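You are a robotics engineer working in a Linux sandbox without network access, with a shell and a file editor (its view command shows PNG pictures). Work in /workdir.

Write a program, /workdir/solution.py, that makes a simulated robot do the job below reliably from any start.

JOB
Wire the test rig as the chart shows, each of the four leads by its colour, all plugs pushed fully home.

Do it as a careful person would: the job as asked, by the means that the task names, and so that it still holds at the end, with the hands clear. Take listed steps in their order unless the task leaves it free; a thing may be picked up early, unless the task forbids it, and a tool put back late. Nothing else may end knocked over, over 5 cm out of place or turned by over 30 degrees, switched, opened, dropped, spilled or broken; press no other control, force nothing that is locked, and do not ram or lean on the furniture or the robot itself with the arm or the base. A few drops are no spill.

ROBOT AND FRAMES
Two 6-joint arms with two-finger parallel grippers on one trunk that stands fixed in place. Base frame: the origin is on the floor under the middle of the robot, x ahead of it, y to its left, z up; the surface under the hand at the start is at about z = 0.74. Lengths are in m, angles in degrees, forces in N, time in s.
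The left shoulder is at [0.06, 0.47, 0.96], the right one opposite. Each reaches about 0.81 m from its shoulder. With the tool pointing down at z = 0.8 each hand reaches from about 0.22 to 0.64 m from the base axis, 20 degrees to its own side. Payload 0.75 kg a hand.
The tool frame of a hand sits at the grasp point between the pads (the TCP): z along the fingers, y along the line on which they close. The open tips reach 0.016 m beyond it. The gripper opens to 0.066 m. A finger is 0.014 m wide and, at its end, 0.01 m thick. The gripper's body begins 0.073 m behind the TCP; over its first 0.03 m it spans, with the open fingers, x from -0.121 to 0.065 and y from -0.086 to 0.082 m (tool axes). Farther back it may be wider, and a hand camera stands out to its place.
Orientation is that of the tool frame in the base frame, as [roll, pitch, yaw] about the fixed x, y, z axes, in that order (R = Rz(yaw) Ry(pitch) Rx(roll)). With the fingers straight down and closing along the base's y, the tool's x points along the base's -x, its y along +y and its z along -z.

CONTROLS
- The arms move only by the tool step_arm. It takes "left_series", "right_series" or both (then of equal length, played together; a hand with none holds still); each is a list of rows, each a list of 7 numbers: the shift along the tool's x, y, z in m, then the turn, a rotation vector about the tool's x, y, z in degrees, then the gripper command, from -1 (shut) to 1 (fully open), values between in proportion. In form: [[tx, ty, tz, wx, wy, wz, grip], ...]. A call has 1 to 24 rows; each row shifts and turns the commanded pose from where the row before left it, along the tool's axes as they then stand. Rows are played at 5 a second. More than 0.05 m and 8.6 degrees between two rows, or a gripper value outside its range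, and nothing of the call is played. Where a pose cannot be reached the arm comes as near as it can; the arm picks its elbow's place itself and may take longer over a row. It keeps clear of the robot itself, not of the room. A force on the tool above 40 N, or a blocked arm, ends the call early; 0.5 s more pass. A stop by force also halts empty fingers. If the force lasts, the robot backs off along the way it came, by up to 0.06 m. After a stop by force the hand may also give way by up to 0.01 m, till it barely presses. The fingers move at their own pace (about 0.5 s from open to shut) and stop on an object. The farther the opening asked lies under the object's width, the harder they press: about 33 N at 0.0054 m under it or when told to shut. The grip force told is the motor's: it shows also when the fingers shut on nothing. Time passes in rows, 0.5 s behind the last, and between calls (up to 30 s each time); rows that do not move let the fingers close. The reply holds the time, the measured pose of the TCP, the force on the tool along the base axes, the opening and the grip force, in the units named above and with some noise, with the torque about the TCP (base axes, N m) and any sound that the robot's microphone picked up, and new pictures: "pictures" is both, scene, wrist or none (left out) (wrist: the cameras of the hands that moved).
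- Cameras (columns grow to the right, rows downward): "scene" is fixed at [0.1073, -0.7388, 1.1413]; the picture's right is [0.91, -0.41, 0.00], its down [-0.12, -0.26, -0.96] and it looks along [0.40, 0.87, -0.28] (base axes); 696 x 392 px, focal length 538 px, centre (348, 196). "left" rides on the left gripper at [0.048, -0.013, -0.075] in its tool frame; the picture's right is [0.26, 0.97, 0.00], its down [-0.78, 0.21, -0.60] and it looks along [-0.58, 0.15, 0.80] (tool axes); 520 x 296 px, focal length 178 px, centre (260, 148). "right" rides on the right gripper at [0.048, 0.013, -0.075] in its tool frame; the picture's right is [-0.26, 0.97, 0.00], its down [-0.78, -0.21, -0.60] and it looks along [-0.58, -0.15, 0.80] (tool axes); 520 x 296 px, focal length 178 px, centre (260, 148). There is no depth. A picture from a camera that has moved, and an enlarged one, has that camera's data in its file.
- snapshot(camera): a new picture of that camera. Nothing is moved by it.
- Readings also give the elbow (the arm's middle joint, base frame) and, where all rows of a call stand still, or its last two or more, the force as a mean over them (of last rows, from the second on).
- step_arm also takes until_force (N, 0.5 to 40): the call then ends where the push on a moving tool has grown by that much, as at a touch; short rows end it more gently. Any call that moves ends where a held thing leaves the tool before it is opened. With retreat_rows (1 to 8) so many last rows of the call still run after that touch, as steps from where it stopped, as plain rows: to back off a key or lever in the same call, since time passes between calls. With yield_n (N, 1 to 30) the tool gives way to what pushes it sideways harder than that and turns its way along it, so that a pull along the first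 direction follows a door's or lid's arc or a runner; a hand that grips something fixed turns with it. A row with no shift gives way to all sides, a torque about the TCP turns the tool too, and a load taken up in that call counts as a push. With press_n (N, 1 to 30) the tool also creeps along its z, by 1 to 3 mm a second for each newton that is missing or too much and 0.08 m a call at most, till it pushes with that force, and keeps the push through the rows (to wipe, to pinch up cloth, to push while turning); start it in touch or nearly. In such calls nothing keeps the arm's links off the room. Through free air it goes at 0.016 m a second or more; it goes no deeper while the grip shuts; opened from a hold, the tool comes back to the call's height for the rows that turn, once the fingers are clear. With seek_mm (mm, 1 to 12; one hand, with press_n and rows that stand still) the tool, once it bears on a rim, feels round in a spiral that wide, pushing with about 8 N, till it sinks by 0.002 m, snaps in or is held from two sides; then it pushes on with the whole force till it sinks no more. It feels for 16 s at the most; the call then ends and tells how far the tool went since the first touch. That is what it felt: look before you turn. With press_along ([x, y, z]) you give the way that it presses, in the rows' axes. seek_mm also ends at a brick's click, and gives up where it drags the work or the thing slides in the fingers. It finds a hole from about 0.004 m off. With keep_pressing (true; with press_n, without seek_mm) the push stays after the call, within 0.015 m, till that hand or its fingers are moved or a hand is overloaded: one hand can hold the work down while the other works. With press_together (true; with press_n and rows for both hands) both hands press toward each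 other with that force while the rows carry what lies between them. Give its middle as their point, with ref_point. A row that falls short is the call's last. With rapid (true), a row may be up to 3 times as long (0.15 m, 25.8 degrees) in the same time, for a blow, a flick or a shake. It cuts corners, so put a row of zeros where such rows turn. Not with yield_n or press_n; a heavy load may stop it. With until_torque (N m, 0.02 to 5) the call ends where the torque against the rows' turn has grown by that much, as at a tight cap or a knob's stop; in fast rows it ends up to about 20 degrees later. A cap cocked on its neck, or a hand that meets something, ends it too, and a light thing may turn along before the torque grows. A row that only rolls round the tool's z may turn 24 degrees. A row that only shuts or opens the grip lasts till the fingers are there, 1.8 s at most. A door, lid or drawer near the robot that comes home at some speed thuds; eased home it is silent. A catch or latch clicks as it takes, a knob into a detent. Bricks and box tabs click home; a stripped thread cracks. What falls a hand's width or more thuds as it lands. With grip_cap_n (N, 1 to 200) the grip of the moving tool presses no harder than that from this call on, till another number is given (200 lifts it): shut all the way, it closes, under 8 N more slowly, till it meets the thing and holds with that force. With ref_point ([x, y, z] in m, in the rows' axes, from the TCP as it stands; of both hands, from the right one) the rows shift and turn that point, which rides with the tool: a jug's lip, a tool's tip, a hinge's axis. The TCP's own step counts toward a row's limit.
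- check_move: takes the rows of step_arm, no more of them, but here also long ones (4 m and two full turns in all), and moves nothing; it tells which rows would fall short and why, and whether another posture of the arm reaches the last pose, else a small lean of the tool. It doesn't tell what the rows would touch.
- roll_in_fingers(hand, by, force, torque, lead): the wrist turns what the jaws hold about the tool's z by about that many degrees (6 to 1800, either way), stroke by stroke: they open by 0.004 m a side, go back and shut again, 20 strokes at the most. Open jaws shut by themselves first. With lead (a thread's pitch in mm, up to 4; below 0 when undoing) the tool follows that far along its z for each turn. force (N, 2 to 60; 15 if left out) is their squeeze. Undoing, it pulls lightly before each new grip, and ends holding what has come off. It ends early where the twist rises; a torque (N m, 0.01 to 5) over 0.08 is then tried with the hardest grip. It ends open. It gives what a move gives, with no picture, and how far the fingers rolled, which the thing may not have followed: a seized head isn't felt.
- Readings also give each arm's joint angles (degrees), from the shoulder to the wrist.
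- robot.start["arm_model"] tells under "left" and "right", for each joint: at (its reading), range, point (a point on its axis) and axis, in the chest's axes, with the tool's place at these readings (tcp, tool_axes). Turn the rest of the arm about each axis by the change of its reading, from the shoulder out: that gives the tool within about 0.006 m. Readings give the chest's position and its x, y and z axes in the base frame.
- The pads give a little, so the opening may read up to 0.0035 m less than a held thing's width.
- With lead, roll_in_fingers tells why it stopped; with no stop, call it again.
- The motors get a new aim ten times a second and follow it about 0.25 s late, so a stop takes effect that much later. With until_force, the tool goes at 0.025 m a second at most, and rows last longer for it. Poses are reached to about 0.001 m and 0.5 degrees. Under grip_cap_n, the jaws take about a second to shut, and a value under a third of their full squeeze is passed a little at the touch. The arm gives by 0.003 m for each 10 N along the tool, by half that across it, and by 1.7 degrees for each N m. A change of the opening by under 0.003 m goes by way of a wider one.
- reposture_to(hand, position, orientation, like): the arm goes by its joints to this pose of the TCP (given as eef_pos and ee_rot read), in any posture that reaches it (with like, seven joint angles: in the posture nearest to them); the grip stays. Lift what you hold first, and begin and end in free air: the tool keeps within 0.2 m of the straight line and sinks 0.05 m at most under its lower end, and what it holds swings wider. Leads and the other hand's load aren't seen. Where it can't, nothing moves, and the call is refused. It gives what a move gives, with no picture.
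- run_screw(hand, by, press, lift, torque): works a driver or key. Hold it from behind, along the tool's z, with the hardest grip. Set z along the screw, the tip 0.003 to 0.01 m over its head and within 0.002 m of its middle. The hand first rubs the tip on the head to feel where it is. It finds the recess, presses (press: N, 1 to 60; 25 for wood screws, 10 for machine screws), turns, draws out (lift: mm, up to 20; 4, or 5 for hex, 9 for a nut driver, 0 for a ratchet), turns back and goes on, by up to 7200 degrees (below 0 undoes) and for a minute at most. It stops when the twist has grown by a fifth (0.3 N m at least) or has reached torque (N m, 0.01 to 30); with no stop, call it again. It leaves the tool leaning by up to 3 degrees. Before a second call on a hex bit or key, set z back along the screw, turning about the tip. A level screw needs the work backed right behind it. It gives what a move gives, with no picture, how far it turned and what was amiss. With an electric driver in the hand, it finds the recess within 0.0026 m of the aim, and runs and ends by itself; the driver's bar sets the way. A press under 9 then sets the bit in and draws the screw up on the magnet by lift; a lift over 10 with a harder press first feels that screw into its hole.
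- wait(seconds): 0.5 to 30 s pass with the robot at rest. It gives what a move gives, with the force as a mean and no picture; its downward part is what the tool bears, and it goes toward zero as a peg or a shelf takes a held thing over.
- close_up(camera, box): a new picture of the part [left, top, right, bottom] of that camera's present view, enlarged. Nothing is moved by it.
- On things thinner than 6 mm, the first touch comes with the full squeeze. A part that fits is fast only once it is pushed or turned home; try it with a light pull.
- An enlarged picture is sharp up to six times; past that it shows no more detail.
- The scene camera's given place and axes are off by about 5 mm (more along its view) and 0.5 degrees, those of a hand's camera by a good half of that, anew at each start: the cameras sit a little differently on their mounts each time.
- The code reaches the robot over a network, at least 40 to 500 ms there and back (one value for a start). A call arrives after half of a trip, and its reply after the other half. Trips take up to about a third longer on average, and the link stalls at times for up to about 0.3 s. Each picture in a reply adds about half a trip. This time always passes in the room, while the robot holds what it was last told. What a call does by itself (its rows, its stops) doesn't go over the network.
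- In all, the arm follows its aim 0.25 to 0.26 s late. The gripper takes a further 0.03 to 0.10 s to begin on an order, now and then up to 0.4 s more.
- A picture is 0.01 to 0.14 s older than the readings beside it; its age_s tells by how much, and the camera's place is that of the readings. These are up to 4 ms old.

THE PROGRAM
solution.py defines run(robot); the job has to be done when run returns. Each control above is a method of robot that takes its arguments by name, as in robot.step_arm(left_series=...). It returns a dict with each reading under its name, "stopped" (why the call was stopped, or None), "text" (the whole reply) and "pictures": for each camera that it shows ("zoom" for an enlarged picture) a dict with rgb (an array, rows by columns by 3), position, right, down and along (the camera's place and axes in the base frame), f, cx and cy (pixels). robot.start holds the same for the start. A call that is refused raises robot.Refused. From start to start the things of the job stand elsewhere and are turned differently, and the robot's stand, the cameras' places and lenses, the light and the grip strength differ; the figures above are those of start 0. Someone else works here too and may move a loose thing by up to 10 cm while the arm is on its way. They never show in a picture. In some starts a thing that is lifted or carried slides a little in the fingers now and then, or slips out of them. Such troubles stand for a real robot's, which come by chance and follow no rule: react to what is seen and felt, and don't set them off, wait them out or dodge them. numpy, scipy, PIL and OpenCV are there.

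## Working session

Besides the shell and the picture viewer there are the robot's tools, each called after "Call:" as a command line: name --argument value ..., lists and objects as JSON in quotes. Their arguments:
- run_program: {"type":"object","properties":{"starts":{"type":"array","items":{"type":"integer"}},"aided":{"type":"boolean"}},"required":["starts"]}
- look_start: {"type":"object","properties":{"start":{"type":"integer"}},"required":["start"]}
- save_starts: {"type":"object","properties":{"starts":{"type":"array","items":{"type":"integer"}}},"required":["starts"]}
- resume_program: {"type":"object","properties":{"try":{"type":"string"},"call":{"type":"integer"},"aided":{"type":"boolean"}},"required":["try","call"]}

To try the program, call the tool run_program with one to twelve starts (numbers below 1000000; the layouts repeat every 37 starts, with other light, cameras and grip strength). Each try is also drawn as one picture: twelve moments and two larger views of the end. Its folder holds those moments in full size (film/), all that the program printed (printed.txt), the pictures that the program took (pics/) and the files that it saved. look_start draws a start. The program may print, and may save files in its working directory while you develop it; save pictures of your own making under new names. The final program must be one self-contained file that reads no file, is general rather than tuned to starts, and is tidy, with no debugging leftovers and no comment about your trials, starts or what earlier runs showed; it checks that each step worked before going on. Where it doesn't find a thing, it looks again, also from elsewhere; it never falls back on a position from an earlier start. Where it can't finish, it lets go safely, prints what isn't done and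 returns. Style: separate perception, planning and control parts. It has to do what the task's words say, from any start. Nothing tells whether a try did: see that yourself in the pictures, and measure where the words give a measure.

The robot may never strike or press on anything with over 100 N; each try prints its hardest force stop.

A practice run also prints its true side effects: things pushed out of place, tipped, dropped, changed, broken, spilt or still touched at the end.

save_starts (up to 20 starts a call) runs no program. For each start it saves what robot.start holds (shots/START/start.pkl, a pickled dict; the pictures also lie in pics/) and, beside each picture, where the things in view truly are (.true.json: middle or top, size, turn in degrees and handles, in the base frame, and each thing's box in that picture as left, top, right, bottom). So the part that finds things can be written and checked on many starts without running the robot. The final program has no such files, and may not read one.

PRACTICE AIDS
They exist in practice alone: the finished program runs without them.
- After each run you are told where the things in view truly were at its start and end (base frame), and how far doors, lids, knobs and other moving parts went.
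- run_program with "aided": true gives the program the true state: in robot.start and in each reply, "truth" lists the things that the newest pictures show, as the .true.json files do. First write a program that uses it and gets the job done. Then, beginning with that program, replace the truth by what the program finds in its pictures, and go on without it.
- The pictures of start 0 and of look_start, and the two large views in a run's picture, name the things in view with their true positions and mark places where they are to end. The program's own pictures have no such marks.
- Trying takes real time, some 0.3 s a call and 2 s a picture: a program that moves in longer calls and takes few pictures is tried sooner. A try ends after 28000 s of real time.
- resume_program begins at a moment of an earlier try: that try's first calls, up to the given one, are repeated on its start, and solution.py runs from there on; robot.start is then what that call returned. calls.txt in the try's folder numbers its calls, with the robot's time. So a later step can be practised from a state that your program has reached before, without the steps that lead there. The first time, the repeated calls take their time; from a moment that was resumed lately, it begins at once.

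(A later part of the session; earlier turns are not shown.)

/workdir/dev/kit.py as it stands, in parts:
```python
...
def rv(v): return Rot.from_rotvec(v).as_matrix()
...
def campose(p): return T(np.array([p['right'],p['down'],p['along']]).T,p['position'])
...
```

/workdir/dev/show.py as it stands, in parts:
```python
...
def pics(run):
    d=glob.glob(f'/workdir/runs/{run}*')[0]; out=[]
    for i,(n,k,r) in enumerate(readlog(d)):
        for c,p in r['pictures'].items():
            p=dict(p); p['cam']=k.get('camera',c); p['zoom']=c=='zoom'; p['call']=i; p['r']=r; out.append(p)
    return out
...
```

```bash
cd /workdir; ls; ls dev runs; cat dev/kit.py
```

```text
dev
pics
runs
shots
solution.py
start0
view
dev:
__pycache__
ba0.pkl
ba0.py
ba1.pkl
ba1.py
ba2.pkl
ba2.py
fing.py
fing2.py
grid.py
kit.py
mont.py
show.py
stats.py

runs:
003_start0
004_start0
005_start0
006_start0
import numpy as np, pickle, os, time, cv2
from scipy.spatial.transform import Rotation as Rot
np.set_printoptions(precision=4,suppress=True,linewidth=170)
def rv(v): return Rot.from_rotvec(v).as_matrix()
def logR(R): return Rot.from_matrix(R).as_rotvec()
def T(R,p):
    M=np.eye(4); M[:3,:3]=R; M[:3,3]=p; return M
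def inv(M): return T(M[:3,:3].T,-M[:3,:3].T@M[:3,3])
def pose(r,h): return T(Rot.from_euler('xyz',r[h+'_ee_rot'],degrees=True).as_matrix(),r[h+'_eef_pos'])
DOWN=np.diag([-1.,1,-1])
def ori(yaw,pitch,roll=0):
    return Rot.from_euler('z',yaw,degrees=True).as_matrix()@Rot.from_euler('x',roll,degrees=True).as_matrix()@Rot.from_euler('y',-pitch,degrees=True).as_matrix()@DOWN
def campose(p): return T(np.array([p['right'],p['down'],p['along']]).T,p['position'])
class Log:
    def __init__(s,robot):
        s.r=robot; s.start=robot.start; s.Refused=robot.Refused; s.f=open('log.pkl','wb'); s.n=0
        s._w('start',{},robot.start)
    def _w(s,n,k,r):
        r=dict(r); r['pictures']={c:{**p,'rgb':None,'png':cv2.imencode('.png',np.ascontiguousarray(p['rgb']))[1].tobytes()} for c,p in (r.get('pictures') or {}).items()}
        pickle.dump((n,k,r),s.f); s.f.flush()
    def __getattr__(s,n):
        def f(**k):
            r=getattr(s.r,n)(**k); s.n+=1; s._w(n,k,r); return r
        return f
def readlog(d):
    out=[]
    with open(d+'/log.pkl','rb') as f:
        while True:
            try: n,k,r=pickle.load(f)
            except EOFError: break
            for p in r['pictures'].values(): p['rgb']=cv2.imdecode(np.frombuffer(p.pop('png'),np.uint8),1)
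            out.append((n,k,r))
    return out
class Kin:
    def __init__(s,start,h):
        m=start['arm_model'][h]; i=[0,1,3,4,5,6]
        s.at=np.radians(np.array(m['at'])[i]); s.rng=np.radians(np.array(m['range'])[i])
        s.pt=np.array(m['point'])[i]+[0,0,0.96]; s.ax=np.array(m['axis'])[i]; s.ax/=np.linalg.norm(s.ax,axis=1)[:,None]
        s.T0=T(Rot.from_matrix(np.array(m['tool_axes']).T).as_matrix(),np.array(m['tcp'])+[0,0,0.96])
    def fk(s,q):
        M=np.eye(4); ax=[];pt=[]
        for j in range(6):
            ax.append(M[:3,:3]@s.ax[j]); pt.append(M[:3,:3]@s.pt[j]+M[:3,3])
            R=rv(s.ax[j]*(q[j]-s.at[j])); M=M@T(R,s.pt[j]-R@s.pt[j])
        M=M@s.T0; ax=np.array(ax); pt=np.array(pt)
        return M,np.vstack([np.cross(ax,M[:3,3]-pt).T,ax.T])
    def ik(s,M,q):
        q=np.array(q,float)
        for _ in range(40):
            F,J=s.fk(q); e=np.r_[M[:3,3]-F[:3,3],logR(M[:3,:3]@F[:3,:3].T)]
            if np.abs(e).max()<1e-6: break
            d=np.linalg.solve(J.T@J+1e-5*np.eye(6),J.T@e); q+=d/max(1,np.abs(d).max()/0.3)
        return q,np.abs(e).max()
def joints(r,h): return np.radians(np.array(r[h+'_joint angles'])[[0,1,3,4,5,6]])
class Bot:
    def __init__(s,robot):
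        s.r=Log(robot); s.last=robot.start; s.cmd={h:pose(robot.start,h) for h in('left','right')}; s.g={'left':1,'right':1}
    def rows(s,h,M,step=0.025,ang=6,g=None):
        M0=s.cmd[h]; g=s.g[h] if g is None else g
        w=logR(M0[:3,:3].T@M[:3,:3]); d=M[:3,3]-M0[:3,3]
        n=int(max(np.linalg.norm(d)/step,np.degrees(np.linalg.norm(w))/ang))+1
        rows=[];Rc=M0[:3,:3]
        for i in range(n):
            rows.append([float(x) for x in (*(Rc.T@d/n),*np.degrees(w/n),g)]); Rc=Rc@rv(w/n)
        return rows
    def go(s,h,M,g=None,hold=1,step=0.025,ang=6,**k):
        if g is not None: s.g[h]=g
        rows=s.rows(h,M,step,ang)+[[0,0,0,0,0,0,s.g[h]]]*hold
        k.setdefault('pictures','none')
        for i in range(0,len(rows),24):
            kk=dict(k)
            if i+24<len(rows): kk['pictures']='none'
            r=s.r.step_arm(**{h+'_series':rows[i:i+24]},**kk)
            if r['stopped']: print('STOP',r['stopped']); break
        s.cmd[h]=M.copy(); s.last=r; return r
    def err(s,h,M):
        P=pose(s.last,h); return np.r_[(M[:3,3]-P[:3,3])*1000,np.degrees(logR(M[:3,:3]@P[:3,:3].T))]
    def zoom(s,cam,c,k):
        W,H=(696,392) if cam=='scene' else (520,296)
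        w,h=W/k/2,H/k/2; x=min(max(c[0],w),W-w); y=min(max(c[1],h),H-h)
        return s.r.close_up(camera=cam,box=[round(x-w),round(y-h),round(x+w),round(y+h)])['pictures']['zoom']
def proj(p,X,C=None):
    C=campose(p) if C is None else C
    Y=(np.asarray(X)-C[:3,3])@C[:3,:3]; return Y[...,:2]/Y[...,2:]*p['f']+[p['cx'],p['cy']]
def angle_about(ax,a,b):
    a=a-ax*(a@ax); b=b-ax*(b@ax); return np.arctan2(ax@np.cross(a,b),a@b)
def aik(k,M):
    S=k.pt[1]; E0=k.pt[2]; W0=k.pt[4]; ax=k.ax
    W=M[:3,3]+M[:3,:3]@(k.T0[:3,:3].T@(W0-k.T0[:3,3]))
    l1=np.linalg.norm(E0-S); l2=np.linalg.norm(W0-E0); d=np.zeros(6)
    c=((W-S)@(W-S)-l1*l1-l2*l2)/(2*l1*l2)
    if abs(c)>1: return None
    d[0]=angle_about(ax[0],W0-S,W-S); R=rv(ax[0]*d[0])
    d[2]=np.arccos(c)-angle_about(ax[2],E0-S,W0-E0)
    d[1]=angle_about(ax[1],E0-S+rv(ax[2]*d[2])@(W0-E0),R.T@(W-S))
    R=(R@rv(ax[1]*d[1])@rv(ax[2]*d[2])).T@M[:3,:3]@k.T0[:3,:3].T
    z0=k.T0[:3,2]; z=R@z0; f=(W0-E0)/l2
    d[3]=angle_about(ax[3],z0,z); d[4]=np.arccos(z@f)-np.arccos(z0@f)
    R=(rv(ax[3]*d[3])@rv(ax[4]*d[4])).T@R
    d[5]=angle_about(ax[5],ax[4],R@ax[4])
    return (k.at+d+np.pi)%(2*np.pi)-np.pi
```

```bash
cd /workdir; cat dev/show.py dev/ba1.py; cat solution.py; cat shots/0/pics/*scene.true.json | head -80
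```

```text
import sys; sys.path.insert(0,'/workdir/dev')
from kit import *; from grid import grid
import glob
def pics(run):
    d=glob.glob(f'/workdir/runs/{run}*')[0]; out=[]
    for i,(n,k,r) in enumerate(readlog(d)):
        for c,p in r['pictures'].items():
            p=dict(p); p['cam']=k.get('camera',c); p['zoom']=c=='zoom'; p['call']=i; p['r']=r; out.append(p)
    return out
if __name__=='__main__':
    P=pics(sys.argv[1]); sel=eval(sys.argv[2]) if len(sys.argv)>2 else range(len(P))
    cols=int(sys.argv[3]) if len(sys.argv)>3 else 4; flip=len(sys.argv)>4
    print(len(P))
    sel=[i for i in sel if i<len(P)]
    def im(p):
        a=p['rgb'][:,:,::-1]
        if p['cam']=='scene': a=cv2.resize(a,(520,293),interpolation=cv2.INTER_AREA)
        elif flip: a=a[::-1,::-1]
        return a
    grid([im(P[i]) for i in sel],cols,'/workdir/view/g.png',[f"{i} c{P[i]['call']} {P[i]['cam']}" for i in sel])
import sys; sys.path.insert(0,'/workdir/dev')
from show import *
from scipy.optimize import least_squares
from scipy.ndimage import map_coordinates, gaussian_filter1d
P=pics('004'); B=pickle.load(open('/workdir/dev/ba0.pkl','rb'))
def seg(a,b,n,out,ch,kind=0):
    t=np.linspace(.06,.94,n)[:,None]; a=np.array(a,float);b=np.array(b,float)
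    return [(a+(b-a)*u,(b-a)/np.linalg.norm(b-a),np.array(out,float),ch,kind) for u in t]
def ring(y,z,r,n): return [(np.array([0,y+r*np.cos(a),z+r*np.sin(a)]),np.array([0,-np.sin(a),np.cos(a)]),np.array([0,np.cos(a),np.sin(a)]),1,1) for a in np.arange(n)*2*np.pi/n]
def rect(y,z,w,h): return seg((0,y-w/2,z+h/2),(0,y+w/2,z+h/2),8,(0,0,1),1,1)+seg((0,y-w/2,z-h/2),(0,y+w/2,z-h/2),8,(0,0,1),1,1)+seg((0,y-w/2,z-h/4),(0,y-w/2,z+h/4),4,(0,1,0),1,1)+seg((0,y+w/2,z-h/4),(0,y+w/2,z+h/4),4,(0,1,0),1,1)
def model(d,s):
    w,h,z,a,b,c,r1,r2,wa,ha,wc,hc=s
    m=seg((0,-w/2,h),(0,w/2,h),30,(0,0,1),0)+seg((0,-w/2,0),(0,w/2,0),30,(0,0,-1),0)+seg((0,w/2,0),(0,w/2,h),20,(0,1,0),0)+seg((0,-w/2,0),(0,-w/2,h),20,(0,-1,0),0)
    if d!='met': m+=ring(a,z,r1,24)+ring(b,z,r1,24)+ring(a,z,r2,12)+ring(b,z,r2,12)
    if d=='sup': m+=rect(c,z,wa,ha)
    if d=='met': m+=rect(a,z,wc,hc)+rect(b,z,wa,ha)
    return [np.array(x) for x in zip(*m)]
def measure(p,C,M,R):
    X,t,o,ch,kind=M; u=proj(p,X,C); tu=proj(p,X+t*1e-4,C)-u; tu/=np.linalg.norm(tu,axis=1)[:,None]
    n=np.c_[-tu[:,1],tu[:,0]]; n*=np.sign(((proj(p,X+o*1e-4,C)-u)*n).sum(1))[:,None]
    im=p['rgb'].astype(float); chans=[im.max(2),im[...,1]]
    d=np.arange(-R-3,R+3.01,.25); pr=np.zeros((len(X),len(d)))
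    for c in(0,1):
        k=ch==c
        for a in(-1,0,1):
            q=u[k,None]+n[k,None]*d[:,None]+tu[k,None]*a-.5
            pr[k]+=map_coordinates(chans[c],[q[...,1],q[...,0]],order=1,cval=np.nan)/3
    resp=np.where(kind[:,None]==0,gaussian_filter1d(pr,3,order=1,axis=1)*8,-gaussian_filter1d(pr,5,order=2,axis=1)*60)
    resp=np.nan_to_num(resp)[:,12:-12]; d=d[12:-12]
    j=np.clip(resp.argmax(1),1,len(d)-2); i=np.arange(len(X)); a,b,c=resp[i,j-1],resp[i,j],resp[i,j+1]
    off=d[j]+np.clip(.5*(a-c)/(a-2*b+c-1e-9),-1,1)*.25
    return u+n*off[:,None],n,(b>12)&(np.abs(off)<R-.3)
out={}
for d in('jig','sup','met'):
    ids=[k[1] for k in B if isinstance(k,tuple) and k[0]==d]; x0=B[d]
    s=np.r_[x0[0],x0[1],x0[3:7],.0075,.003,.0145,.0065,.0105,.005]; Cs=[B[d,i] for i in ids]
    for R in(7,5,3,2,2):
        M=model(d,s); ms=[measure(P[i],C,M,R) for i,C in zip(ids,Cs)]
        def cams(x): return [T(rv(x[15+6*k:18+6*k]),x[12+6*k:15+6*k])@C for k,C in enumerate(Cs)]
        def res(x):
            X=model(d,x[:12])[0]
            return np.concatenate([(((proj(P[i],X,C)-q)*n).sum(1))[ok] for i,C,(q,n,ok) in zip(ids,cams(x),ms)]+[(x[:12]-s)*10,[(x[2]-.040)*1e6*0+ (x[3]-x[4]-.04)*1e6],x[12:]*10])
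        r=least_squares(res,np.r_[s,np.zeros(6*len(ids))],x_scale=.01,loss='cauchy',f_scale=R/5,max_nfev=15); s=r.x[:12]; Cs=cams(r.x)
    print(d,s*1000,np.median(np.abs(r.fun)))
    out[d]=s; ims=[]
    for i,C in zip(ids,Cs):
        out[d,i]=C
        yy,zz=np.meshgrid(np.arange(.07,-.07,-.0002)-.0001,np.arange(.07,-.005,-.0002)-.0001)
        q=(proj(P[i],np.dstack([0*yy,yy,zz]),C)-.5).astype(np.float32)
        ims.append(cv2.remap(P[i]['rgb'],q[...,0],q[...,1],cv2.INTER_CUBIC)[:,:,::-1])
        print('   ',i,C[:3,3]*1000,(P[i]['position']-C[:3,3]),np.degrees(logR(C[:3,:3]@campose(P[i])[:3,:3].T)))
    a=np.array(ims).astype(float); a[a.sum(-1)==0]=np.nan
    out[d,'im']=np.nan_to_num(np.nanmedian(a,0)).astype(np.uint8)
pickle.dump(out,open('/workdir/dev/ba1.pkl','wb'))
ims=[]
for d in('jig','sup','met'):
    im=cv2.resize(out[d,'im'],None,fx=2,fy=2,interpolation=cv2.INTER_CUBIC)
    for y in range(-70,71,5):
        x=int((70-y)*10); cv2.line(im,(x,0),(x,749),(255,0,255) if y%10==0 else (120,0,120),1); cv2.putText(im,str(y),(x+1,735),0,.4,(0,0,255),1)
    for z in range(0,71,5):
        y=int((70-z)*10); cv2.line(im,(0,y),(1399,y),(255,0,255) if z%10==0 else (120,0,120),1); cv2.putText(im,str(z),(2,y-2),0,.4,(0,0,255),1)
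    ims.append(im[200:])
grid(ims,1,'/workdir/view/g.png')
import sys; sys.path.insert(0,'/workdir/dev')
from kit import *
def run(robot):
    b=Bot(robot); h='right'; k=Kin(robot.start,h)
    b.go('left',T(DOWN,[0.33,0.33,0.98]))
    M=T(ori(0,30),[0.41,-0.07,0.80]); b.go(h,T(ori(0,30),[0.39,-0.1,0.86])); b.go(h,M); print(b.err(h,M))
    q0=aik(k,M); print(np.degrees(q0)); print(k.fk(q0)[1])
    def rep(tag):
        r=b.last; print(tag,np.round((b.cmd[h]-M)[:3,3]*1e3,1),np.round(-b.err(h,M)[:3],1),'qc',np.degrees(aik(k,b.cmd[h])-q0).round(2),'q',np.degrees(aik(k,pose(r,h))-q0).round(2),r['t'])
    for ax in(2,1,0):
        for d in[1.5]*9+[-1.5]*16+[1.5]*7:
            N=b.cmd[h].copy(); N[ax,3]+=d*1e-3; b.go(h,N,hold=0); rep(ax)
    for i in range(5):
        b.last=b.r.wait(seconds=2); rep('w')
    # joint-space steps
    for j in range(6):
        q=aik(k,M); b.go(h,M,hold=0)
        for d in[.25]*6+[-.25]*11+[.25]*5:
            q[j]+=np.radians(d); b.go(h,k.fk(q)[0]@inv(k.fk(q0)[0])@M,hold=0); rep('j%d'%j)
{"time_s": 0.0, "things": [{"name": "red test lead", "centre": [0.322, 0.224, 0.743], "corners": [[0.258, 0.219, 0.742], [0.274, 0.173, 0.742], [0.413, 0.236, 0.745], [0.382, 0.293, 0.745]], "top_z": 0.745, "box": [205, 237, 282, 270]}, {"name": "red banana plug", "centre": [0.403, 0.304, 0.745], "size": [0.01, 0.01, 0.051], "yaw": -62.0, "tilt": 90, "foot_top_z": [0.74, 0.75], "box": [259, 230, 277, 238]}, {"name": "red banana plug", "centre": [0.433, 0.247, 0.745], "size": [0.01, 0.01, 0.051], "yaw": -62.0, "tilt": 90, "foot_top_z": [0.74, 0.75], "box": [282, 236, 299, 245]}, {"name": "black test lead", "centre": [0.28, 0.035, 0.743], "corners": [[0.213, 0.018, 0.742], [0.237, -0.019, 0.742], [0.371, 0.054, 0.745], [0.335, 0.108, 0.745]], "top_z": 0.745, "box":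 [200, 275, 292, 323]}, {"name": "black banana plug", "centre": [0.355, 0.121, 0.745], "size": [0.01, 0.01, 0.051], "yaw": -58.0, "tilt": 90, "foot_top_z": [0.74, 0.75], "box": [261, 265, 281, 277]}, {"name": "black banana plug", "centre": [0.391, 0.067, 0.745], "size": [0.01, 0.01, 0.051], "yaw": -57.0, "tilt": 90, "foot_top_z": [0.74, 0.75], "box": [291, 273, 310, 285]}, {"name": "white test lead", "centre": [0.229, 0.05, 0.775], "corners": [[0.183, 0.025, 0.81], [0.306, 0.004, 0.745], [0.306, 0.074, 0.744], [0.187, 0.09, 0.799]], "top_z": 0.818, "box": [171, 262, 262, 305]}, {"name": "white wide plug", "centre": [0.325, 0.071, 0.744], "size": [0.016, 0.008, 0.043], "yaw": -98.0, "tilt": 90, "foot_top_z": [0.74, 0.748], "box": [250, 280, 277, 290]}, {"name": "white narrow plug", "centre": [0.323, 0.0, 0.744], "size": [0.012, 0.007, 0.038], "yaw": -101.0, "tilt": 87, "foot_top_z": [0.74, 0.749], "box": [262, 299, 287, 307]}, {"name": "orange test lead", "centre": [0.269, -0.094, 0.742], "corners": [[0.202, -0.113, 0.742], [0.351, -0.13, 0.743], [0.362, -0.074, 0.744], [0.205, -0.066, 0.743]], "top_z": 0.744, "box": [201, 319, 322, 363]}, {"name": "orange wide plug", "centre": [0.381, -0.074, 0.744], "size": [0.016, 0.008, 0.043], "yaw": -91.0, "tilt": 90, "foot_top_z": [0.74, 0.748], "box": [313, 311, 341, 323]}, {"name": "orange narrow plug", "centre": [0.369, -0.13, 0.743], "size": [0.012, 0.007, 0.038], "yaw": -90.0, "tilt": 90, "foot_top_z": [0.74, 0.747], "box": [321, 332, 348, 343]}, {"name": "black contact bar", "centre": [0.385, 0.44, 0.751], "size": [0.005, 0.041, 0.016], "yaw": -90.0, "tilt": 0, "foot_top_z": [0.743, 0.759], "box": [234, 210, 252, 219]}, {"name": "yellow torch module", "centre": [0.45, 0.44, 0.751], "size": [0.009, 0.028, 0.017], "yaw": -90.0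, "tilt": 0, "foot_top_z": [0.743, 0.76], "box": [264, 206, 277, 215]}, {"name": "small mid-frame", "centre": [0.371, -0.436, 0.754], "size": [0.056, 0.118, 0.006], "yaw": -90.0, "tilt": 0, "foot_top_z": [0.751, 0.757]}, {"name": "green charger board", "centre": [0.385, 0.51, 0.755], "size": [0.027, 0.04, 0.008], "yaw": -90.0, "tilt": 0, "foot_top_z": [0.751, 0.759], "box": [227, 201, 245, 208]}]}
```

View /workdir/start0/pics/000_scene.png

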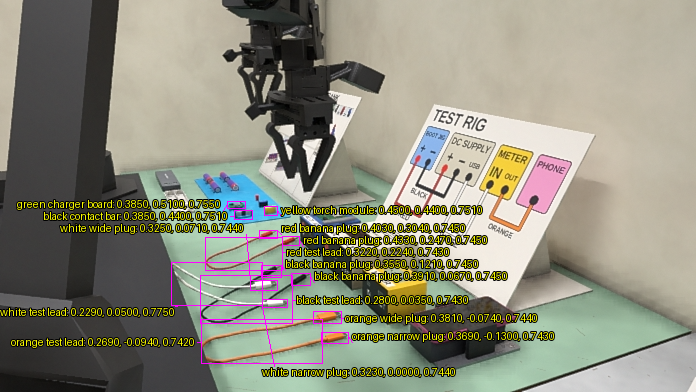

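```bash
cd /workdir; python dev/show.py 005 "range(14,30)" 4 f
```

```text
45
```

View /workdir/view/g.png

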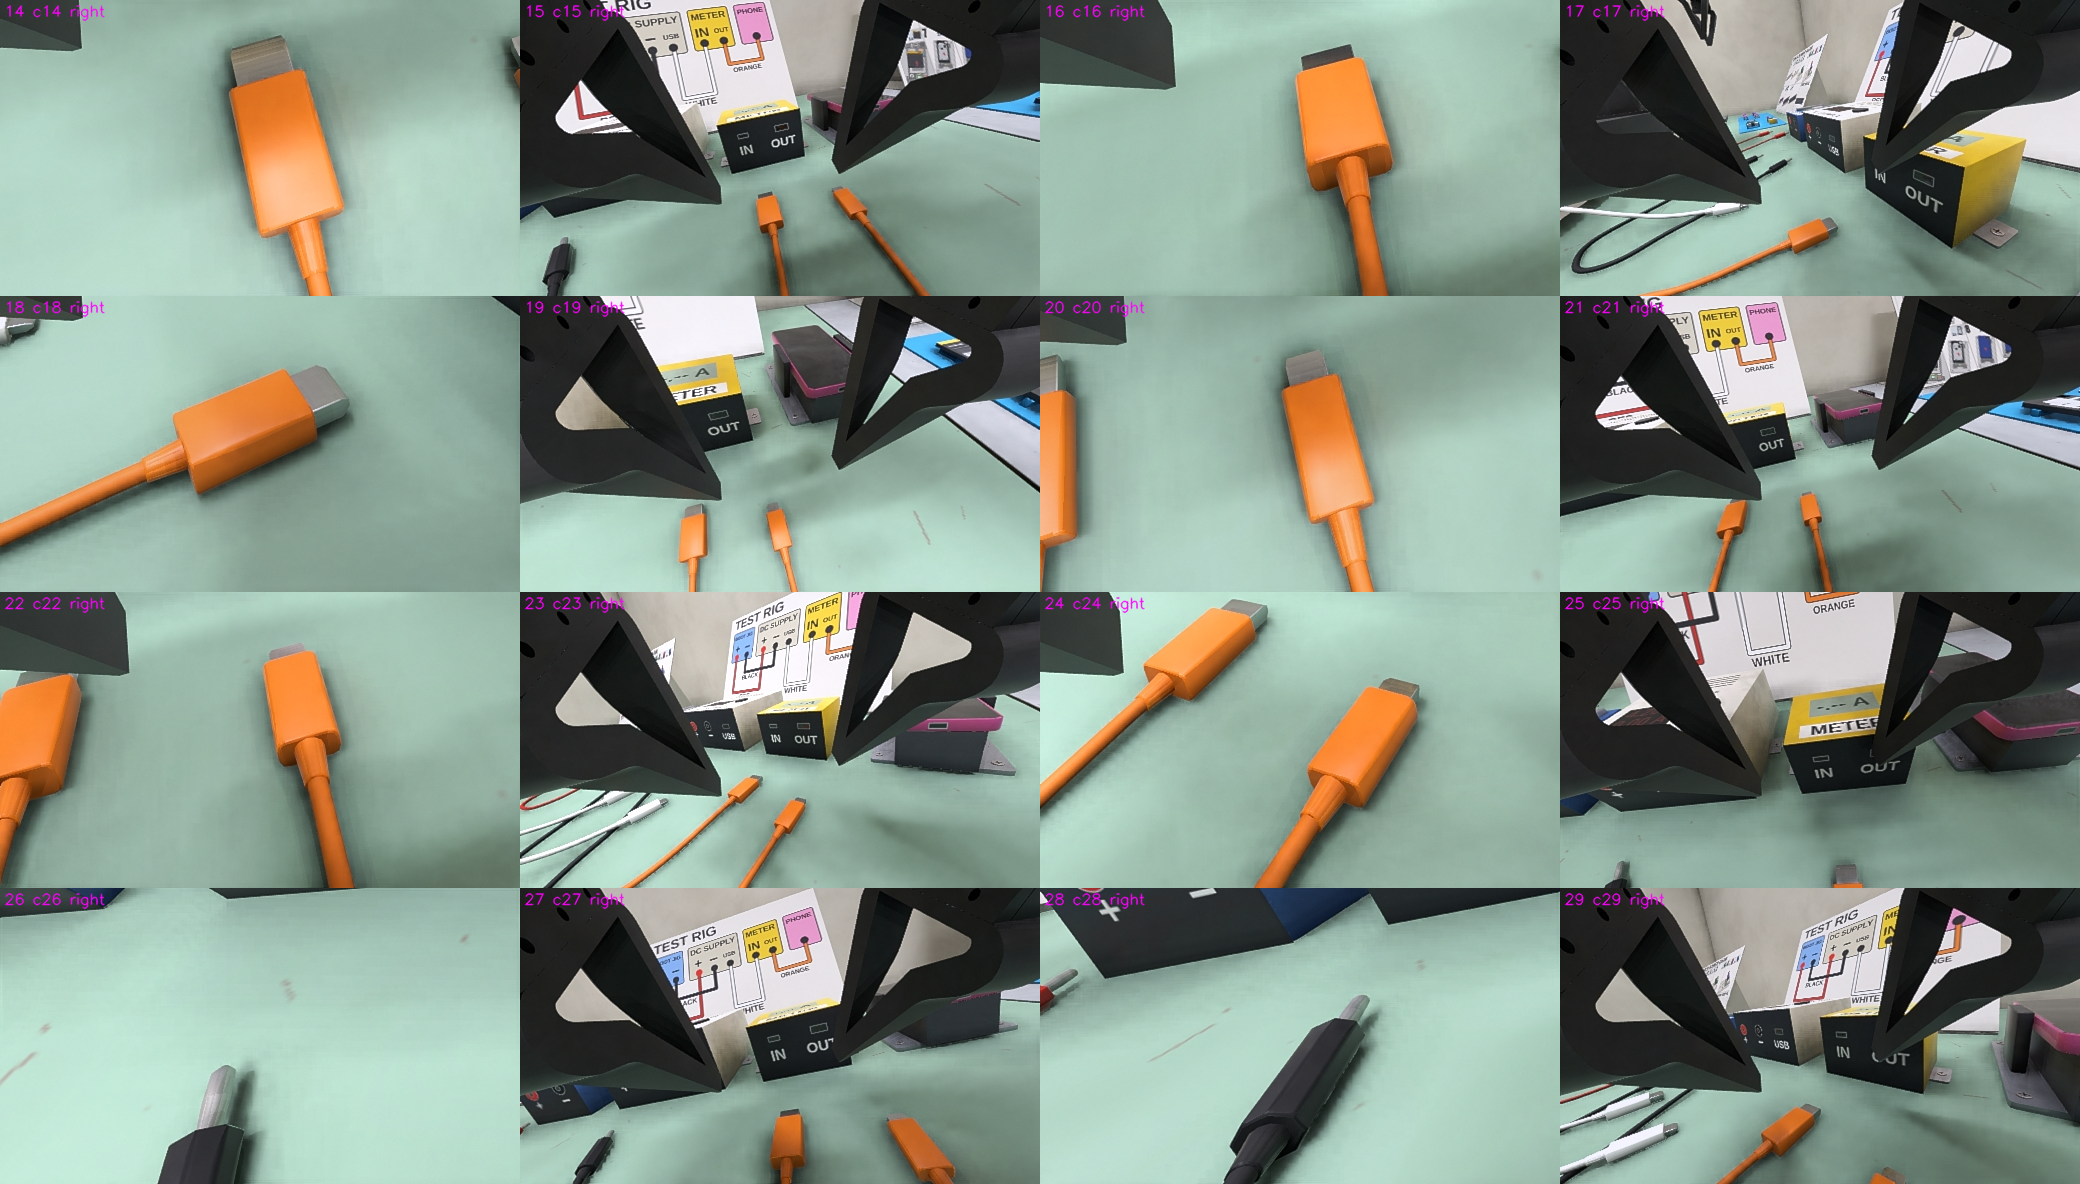

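```bash
cd /workdir; cat dev/grid.py; cat > /tmp/a.py <<'E'
import sys; sys.path.insert(0,'/workdir/dev')
from show import *
P=pics('005')
ims=[]
def crop(i,x0,y0,w,h,k=3,gam=1):
    a=P[i]['rgb'][::-1,::-1,::-1][y0:y0+h,x0:x0+w]
    a=(255*(a/255.)**gam).astype(np.uint8)
    a=cv2.resize(a,None,fx=k,fy=k,interpolation=cv2.INTER_CUBIC)
    for x in range(-(-x0//20)*20,x0+w,20):
        cv2.putText(a,str(x),((x-x0)*k,12),0,.35,(255,0,0),1)
        for y in range(-(-y0//20)*20,y0+h,20): cv2.circle(a,((x-x0)*k,(y-y0)*k),1,(255,0,0),-1)
    for y in range(-(-y0//20)*20,y0+h,20): cv2.putText(a,str(y),(0,(y-y0)*k),0,.35,(255,0,0),1)
    return a
a=np.hstack([crop(14,200,20,170,276),crop(20,210,20,170,276),crop(28,160,20,200,276,gam=.5)])
cv2.imwrite('/workdir/view/g.png',a)
for i in (14,18,20,24,26,28,42): print(i,P[i]['f'],P[i]['cx'],P[i]['cy'],P[i]['position'])
E
python /tmp/a.py
```

```text
import sys,cv2,numpy as np
def grid(ims,cols,out,labels=None):
    h=max(i.shape[0] for i in ims); w=max(i.shape[1] for i in ims)
    o=np.zeros((h*((len(ims)+cols-1)//cols),w*cols,3),np.uint8)
    for k,i in enumerate(ims):
        if i.ndim==2: i=np.dstack([i]*3)
        i=np.ascontiguousarray(i)
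        if labels: cv2.putText(i,str(labels[k]),(4,16),0,0.5,(255,0,255),1,cv2.LINE_AA)
        o[k//cols*h:k//cols*h+i.shape[0],k%cols*w:k%cols*w+i.shape[1]]=i
    cv2.imwrite(out,o)
if __name__=='__main__':
    grid([cv2.imread(f) for f in sys.argv[2:]],int(sys.argv[1]),'/workdir/view/g.png',[f.split('/')[-1] for f in sys.argv[2:]])
14 621.1 235.6 442.3 [ 0.3538 -0.0733  0.8754]
18 622.4 233.8 469.1 [ 0.3623 -0.1723  0.843 ]
20 622.4 230.3 444.6 [ 0.3418 -0.1296  0.876 ]
24 626.6 231.9 411.5 [ 0.2993 -0.1947  0.833 ]
26 621.1 -385.4 515.4 [ 0.3752 -0.0813  0.8649]
28 621.1 -385.4 515.4 [ 0.3168 -0.099   0.8199]
42 3198.4 419.3 -516.7 [ 0.1073 -0.7388  1.1413]
```

View /workdir/view/g.png

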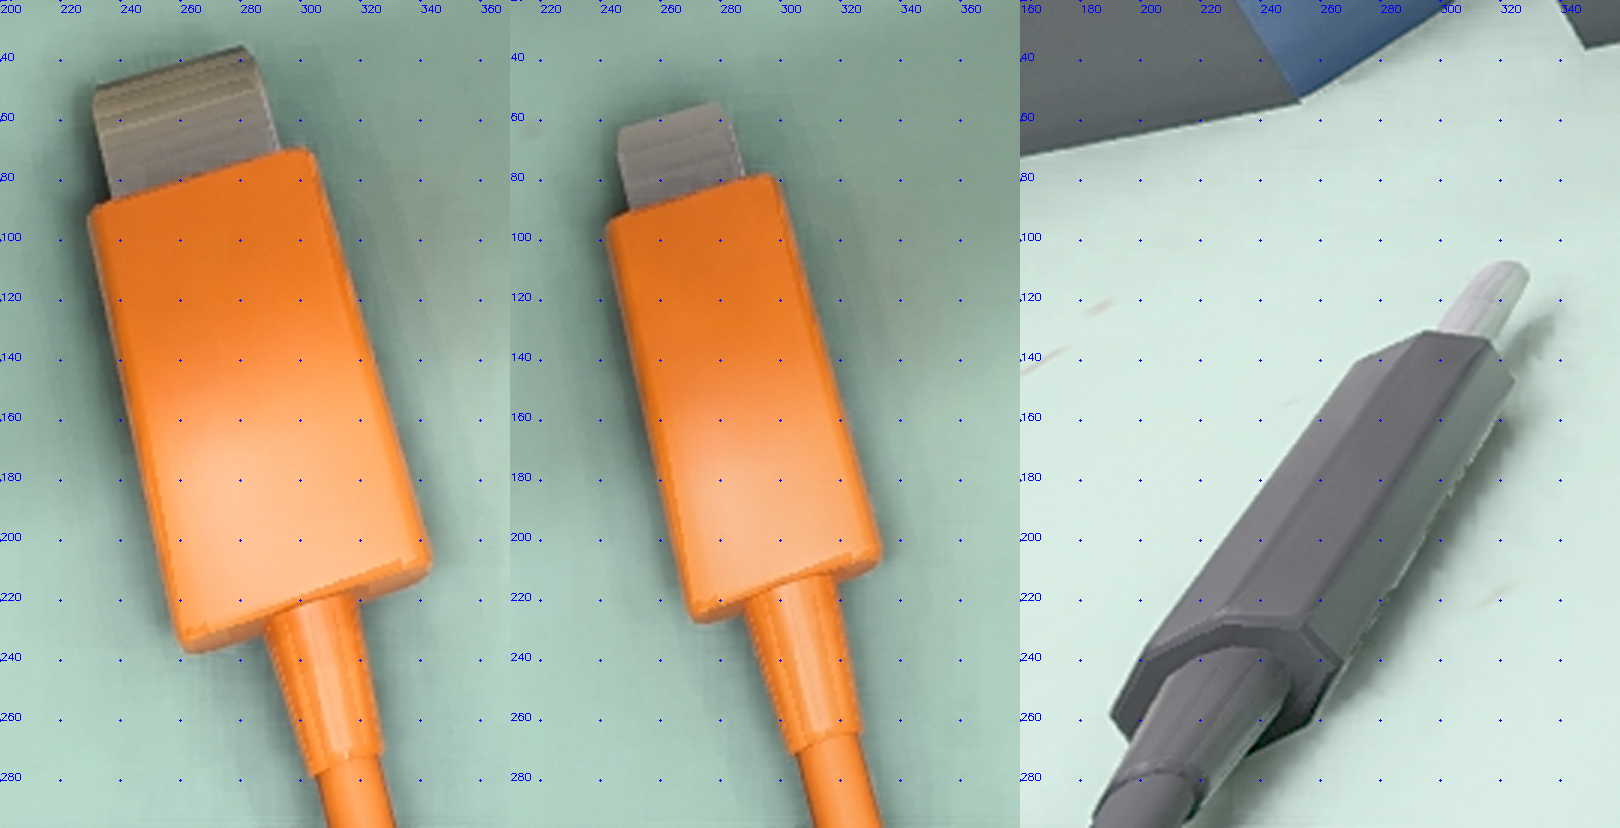

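```bash
cd /workdir; cat > /tmp/a.py <<'E'
import sys; sys.path.insert(0,'/workdir/dev')
from show import *
P=pics('005')
def bp(i,u,z):
    p=P[i]; C=campose(p); R=rv(np.radians([2.2,-.5,1]))@C[:3,:3]
    d=R@np.array([(520-u[0]-p['cx'])/p['f'],(296-u[1]-p['cy'])/p['f'],1]); return (C[:3,3]+d*(z-C[2,3])/d[2])*1000
def rep(i,H,h,top,nose):
    a=np.array([bp(i,u,.74+H-.0005) for u in top]); n=np.array([bp(i,u,.74+H/2+h/2) for u in nose])
    f=(a[0]+a[1])/2; b=(a[2]+a[3])/2; e=(f-b)/np.linalg.norm(f-b); s=np.cross([0,0,1],e)
    print('front',f,np.degrees(np.arctan2(e[1],e[0])))
    print(np.c_[(a-f)@e,(a-f)@s].T); print(np.c_[(n-f)@e,(n-f)@s].T)
rep(14,.008,.004,[(229,88),(305,68),(344,204),(259,232)],[(231,49),(282,35),(237,87),(293,71),(305,278),(327,270)])
rep(20,.007,.002,[(241,93),(298,77),(333,201),(269,223)],[(246,63),(279,54),(250,90),(288,80),(304,271),(327,264)])
rep(28,.0105,.001,[(295,130),(317,133),(255,227),(228,225)],[(327,108),(299,131),(318,135),(200,279),(222,287)])
E
python /tmp/a.py; python dev/show.py 005 "[42,26,18]" 3
```

```text
front [393.3545 -72.9235 747.5   ] 1.3493054855223
[[  0.1765  -0.1765 -25.431  -25.5957]
 [  7.9128  -7.9128  -7.9209   7.9209]]
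[[  8.3886   8.3332   0.3905   0.3733 -34.124  -34.0173]
 [  5.9252  -5.2313   6.3804  -5.4648   1.944   -2.0476]]
front [ 380.6557 -128.7596  746.5   ] 1.7614185622369105
[[  0.0715  -0.0715 -23.2414 -23.4548]
 [  5.9706  -5.9706  -6.0662   6.0662]]
[[  6.3689   6.2656   0.7423   0.5155 -31.919  -32.0152]
 [  3.6953  -3.4933   4.1388  -3.9114   2.0088  -2.1807]]
front [421.3604  73.6573 750.    ] 34.75762642117287
[[  3.7729  -3.7729 -33.9781 -28.0197]
 [  3.1704  -3.1704  -3.0215   3.0215]]
[[ 20.3896  13.4332   5.7431 -34.2232 -40.7049]
 [  3.4825   7.0218   1.0124   6.0564   0.5759]]
45
```

View /workdir/view/g.png

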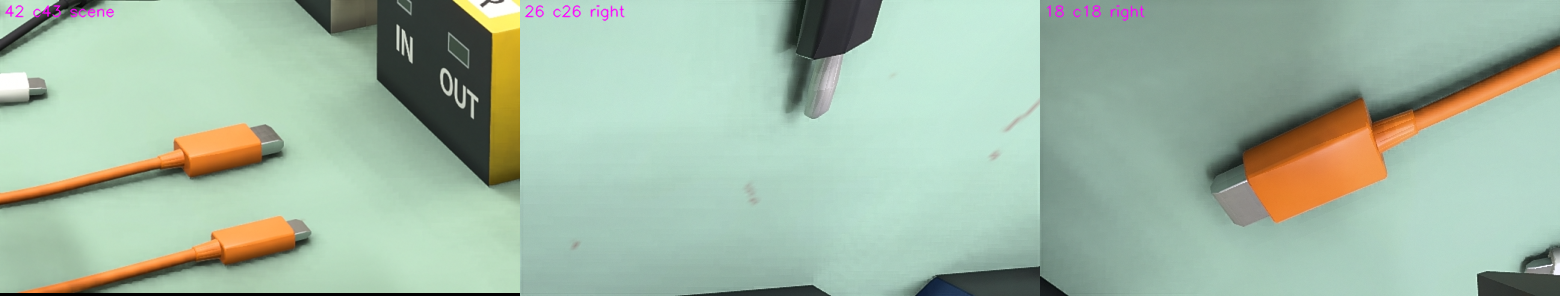

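```bash
cd /workdir; cat dev/fing2.py; cat > /tmp/a.py <<'E'
import sys; sys.path.insert(0,'/workdir/dev')
from show import *
P=pics('005')
for i in range(29,45): print(i,P[i]['cam'],P[i]['zoom'],P[i]['f'],P[i]['r'].get('right_gripper_width'))
E
python /tmp/a.py; python dev/show.py 005 "range(30,42)" 4 f
```

```text
import sys; sys.path.insert(0,'/workdir/dev')
from kit import *
from scipy.optimize import least_squares
C=np.array([[-0.2556,-0.7758,-0.5768,0.048],[0.9668,-0.2051,-0.1526,0.013],[0,-0.5967,0.8025,-0.075],[0,0,0,1]])
p=dict(f=178.4,cx=260,cy=148)
far={66.1:[(200.5,122),(208,135),(194,150),(160,292),(68,241),(65,289),(48,260)],33.1:[(227,115),(233.5,128),(224,143),(204,288),(131,233),(131,281),(116,251)],16.9:[(241.5,112),(247,125),(239.5,139),(228,285),(164,226),(167,278),(152,245)],10.1:[(247,110),(252,124),(246,138),(238,283),(180,222),(183,276),(167,243)]}
near={66.1:[(319,91.5),(319.5,110),(335,118),(422,266),(485,177),(477,270)],33.1:[(287.5,100),(290,117),(298,126),(359,272),(372,197),(392,251)],16.9:[(273,103)],10.1:[(266.5,105)]}
for D,s in((far,-1),(near,1)):
    for i in range(7):
        obs=[(w,v[i]) for w,v in D.items() if len(v)>i]
        if len(obs)<2: continue
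        r=least_squares(lambda X:np.concatenate([proj(p,X+[0,s*w/2000,0],C)-q for w,q in obs]),[0,0,0.]); print(s,i,r.x*1000,np.abs(r.fun).max())
29 right False 178.4 0.0661
30 right True 621.1 None
31 right False 178.4 0.0661
32 right True 626.6 None
33 right False 178.4 0.0331
34 right True 626.6 None
35 right False 178.4 0.0169
36 right True 626.6 None
37 right False 178.4 0.0101
38 right True 626.6 None
39 right False 178.4 0.0
40 right True 626.6 None
41 scene False 538.5 0.0158
42 scene True 3198.4 None
43 scene True 3198.4 None
44 scene True 3198.4 None
45
```

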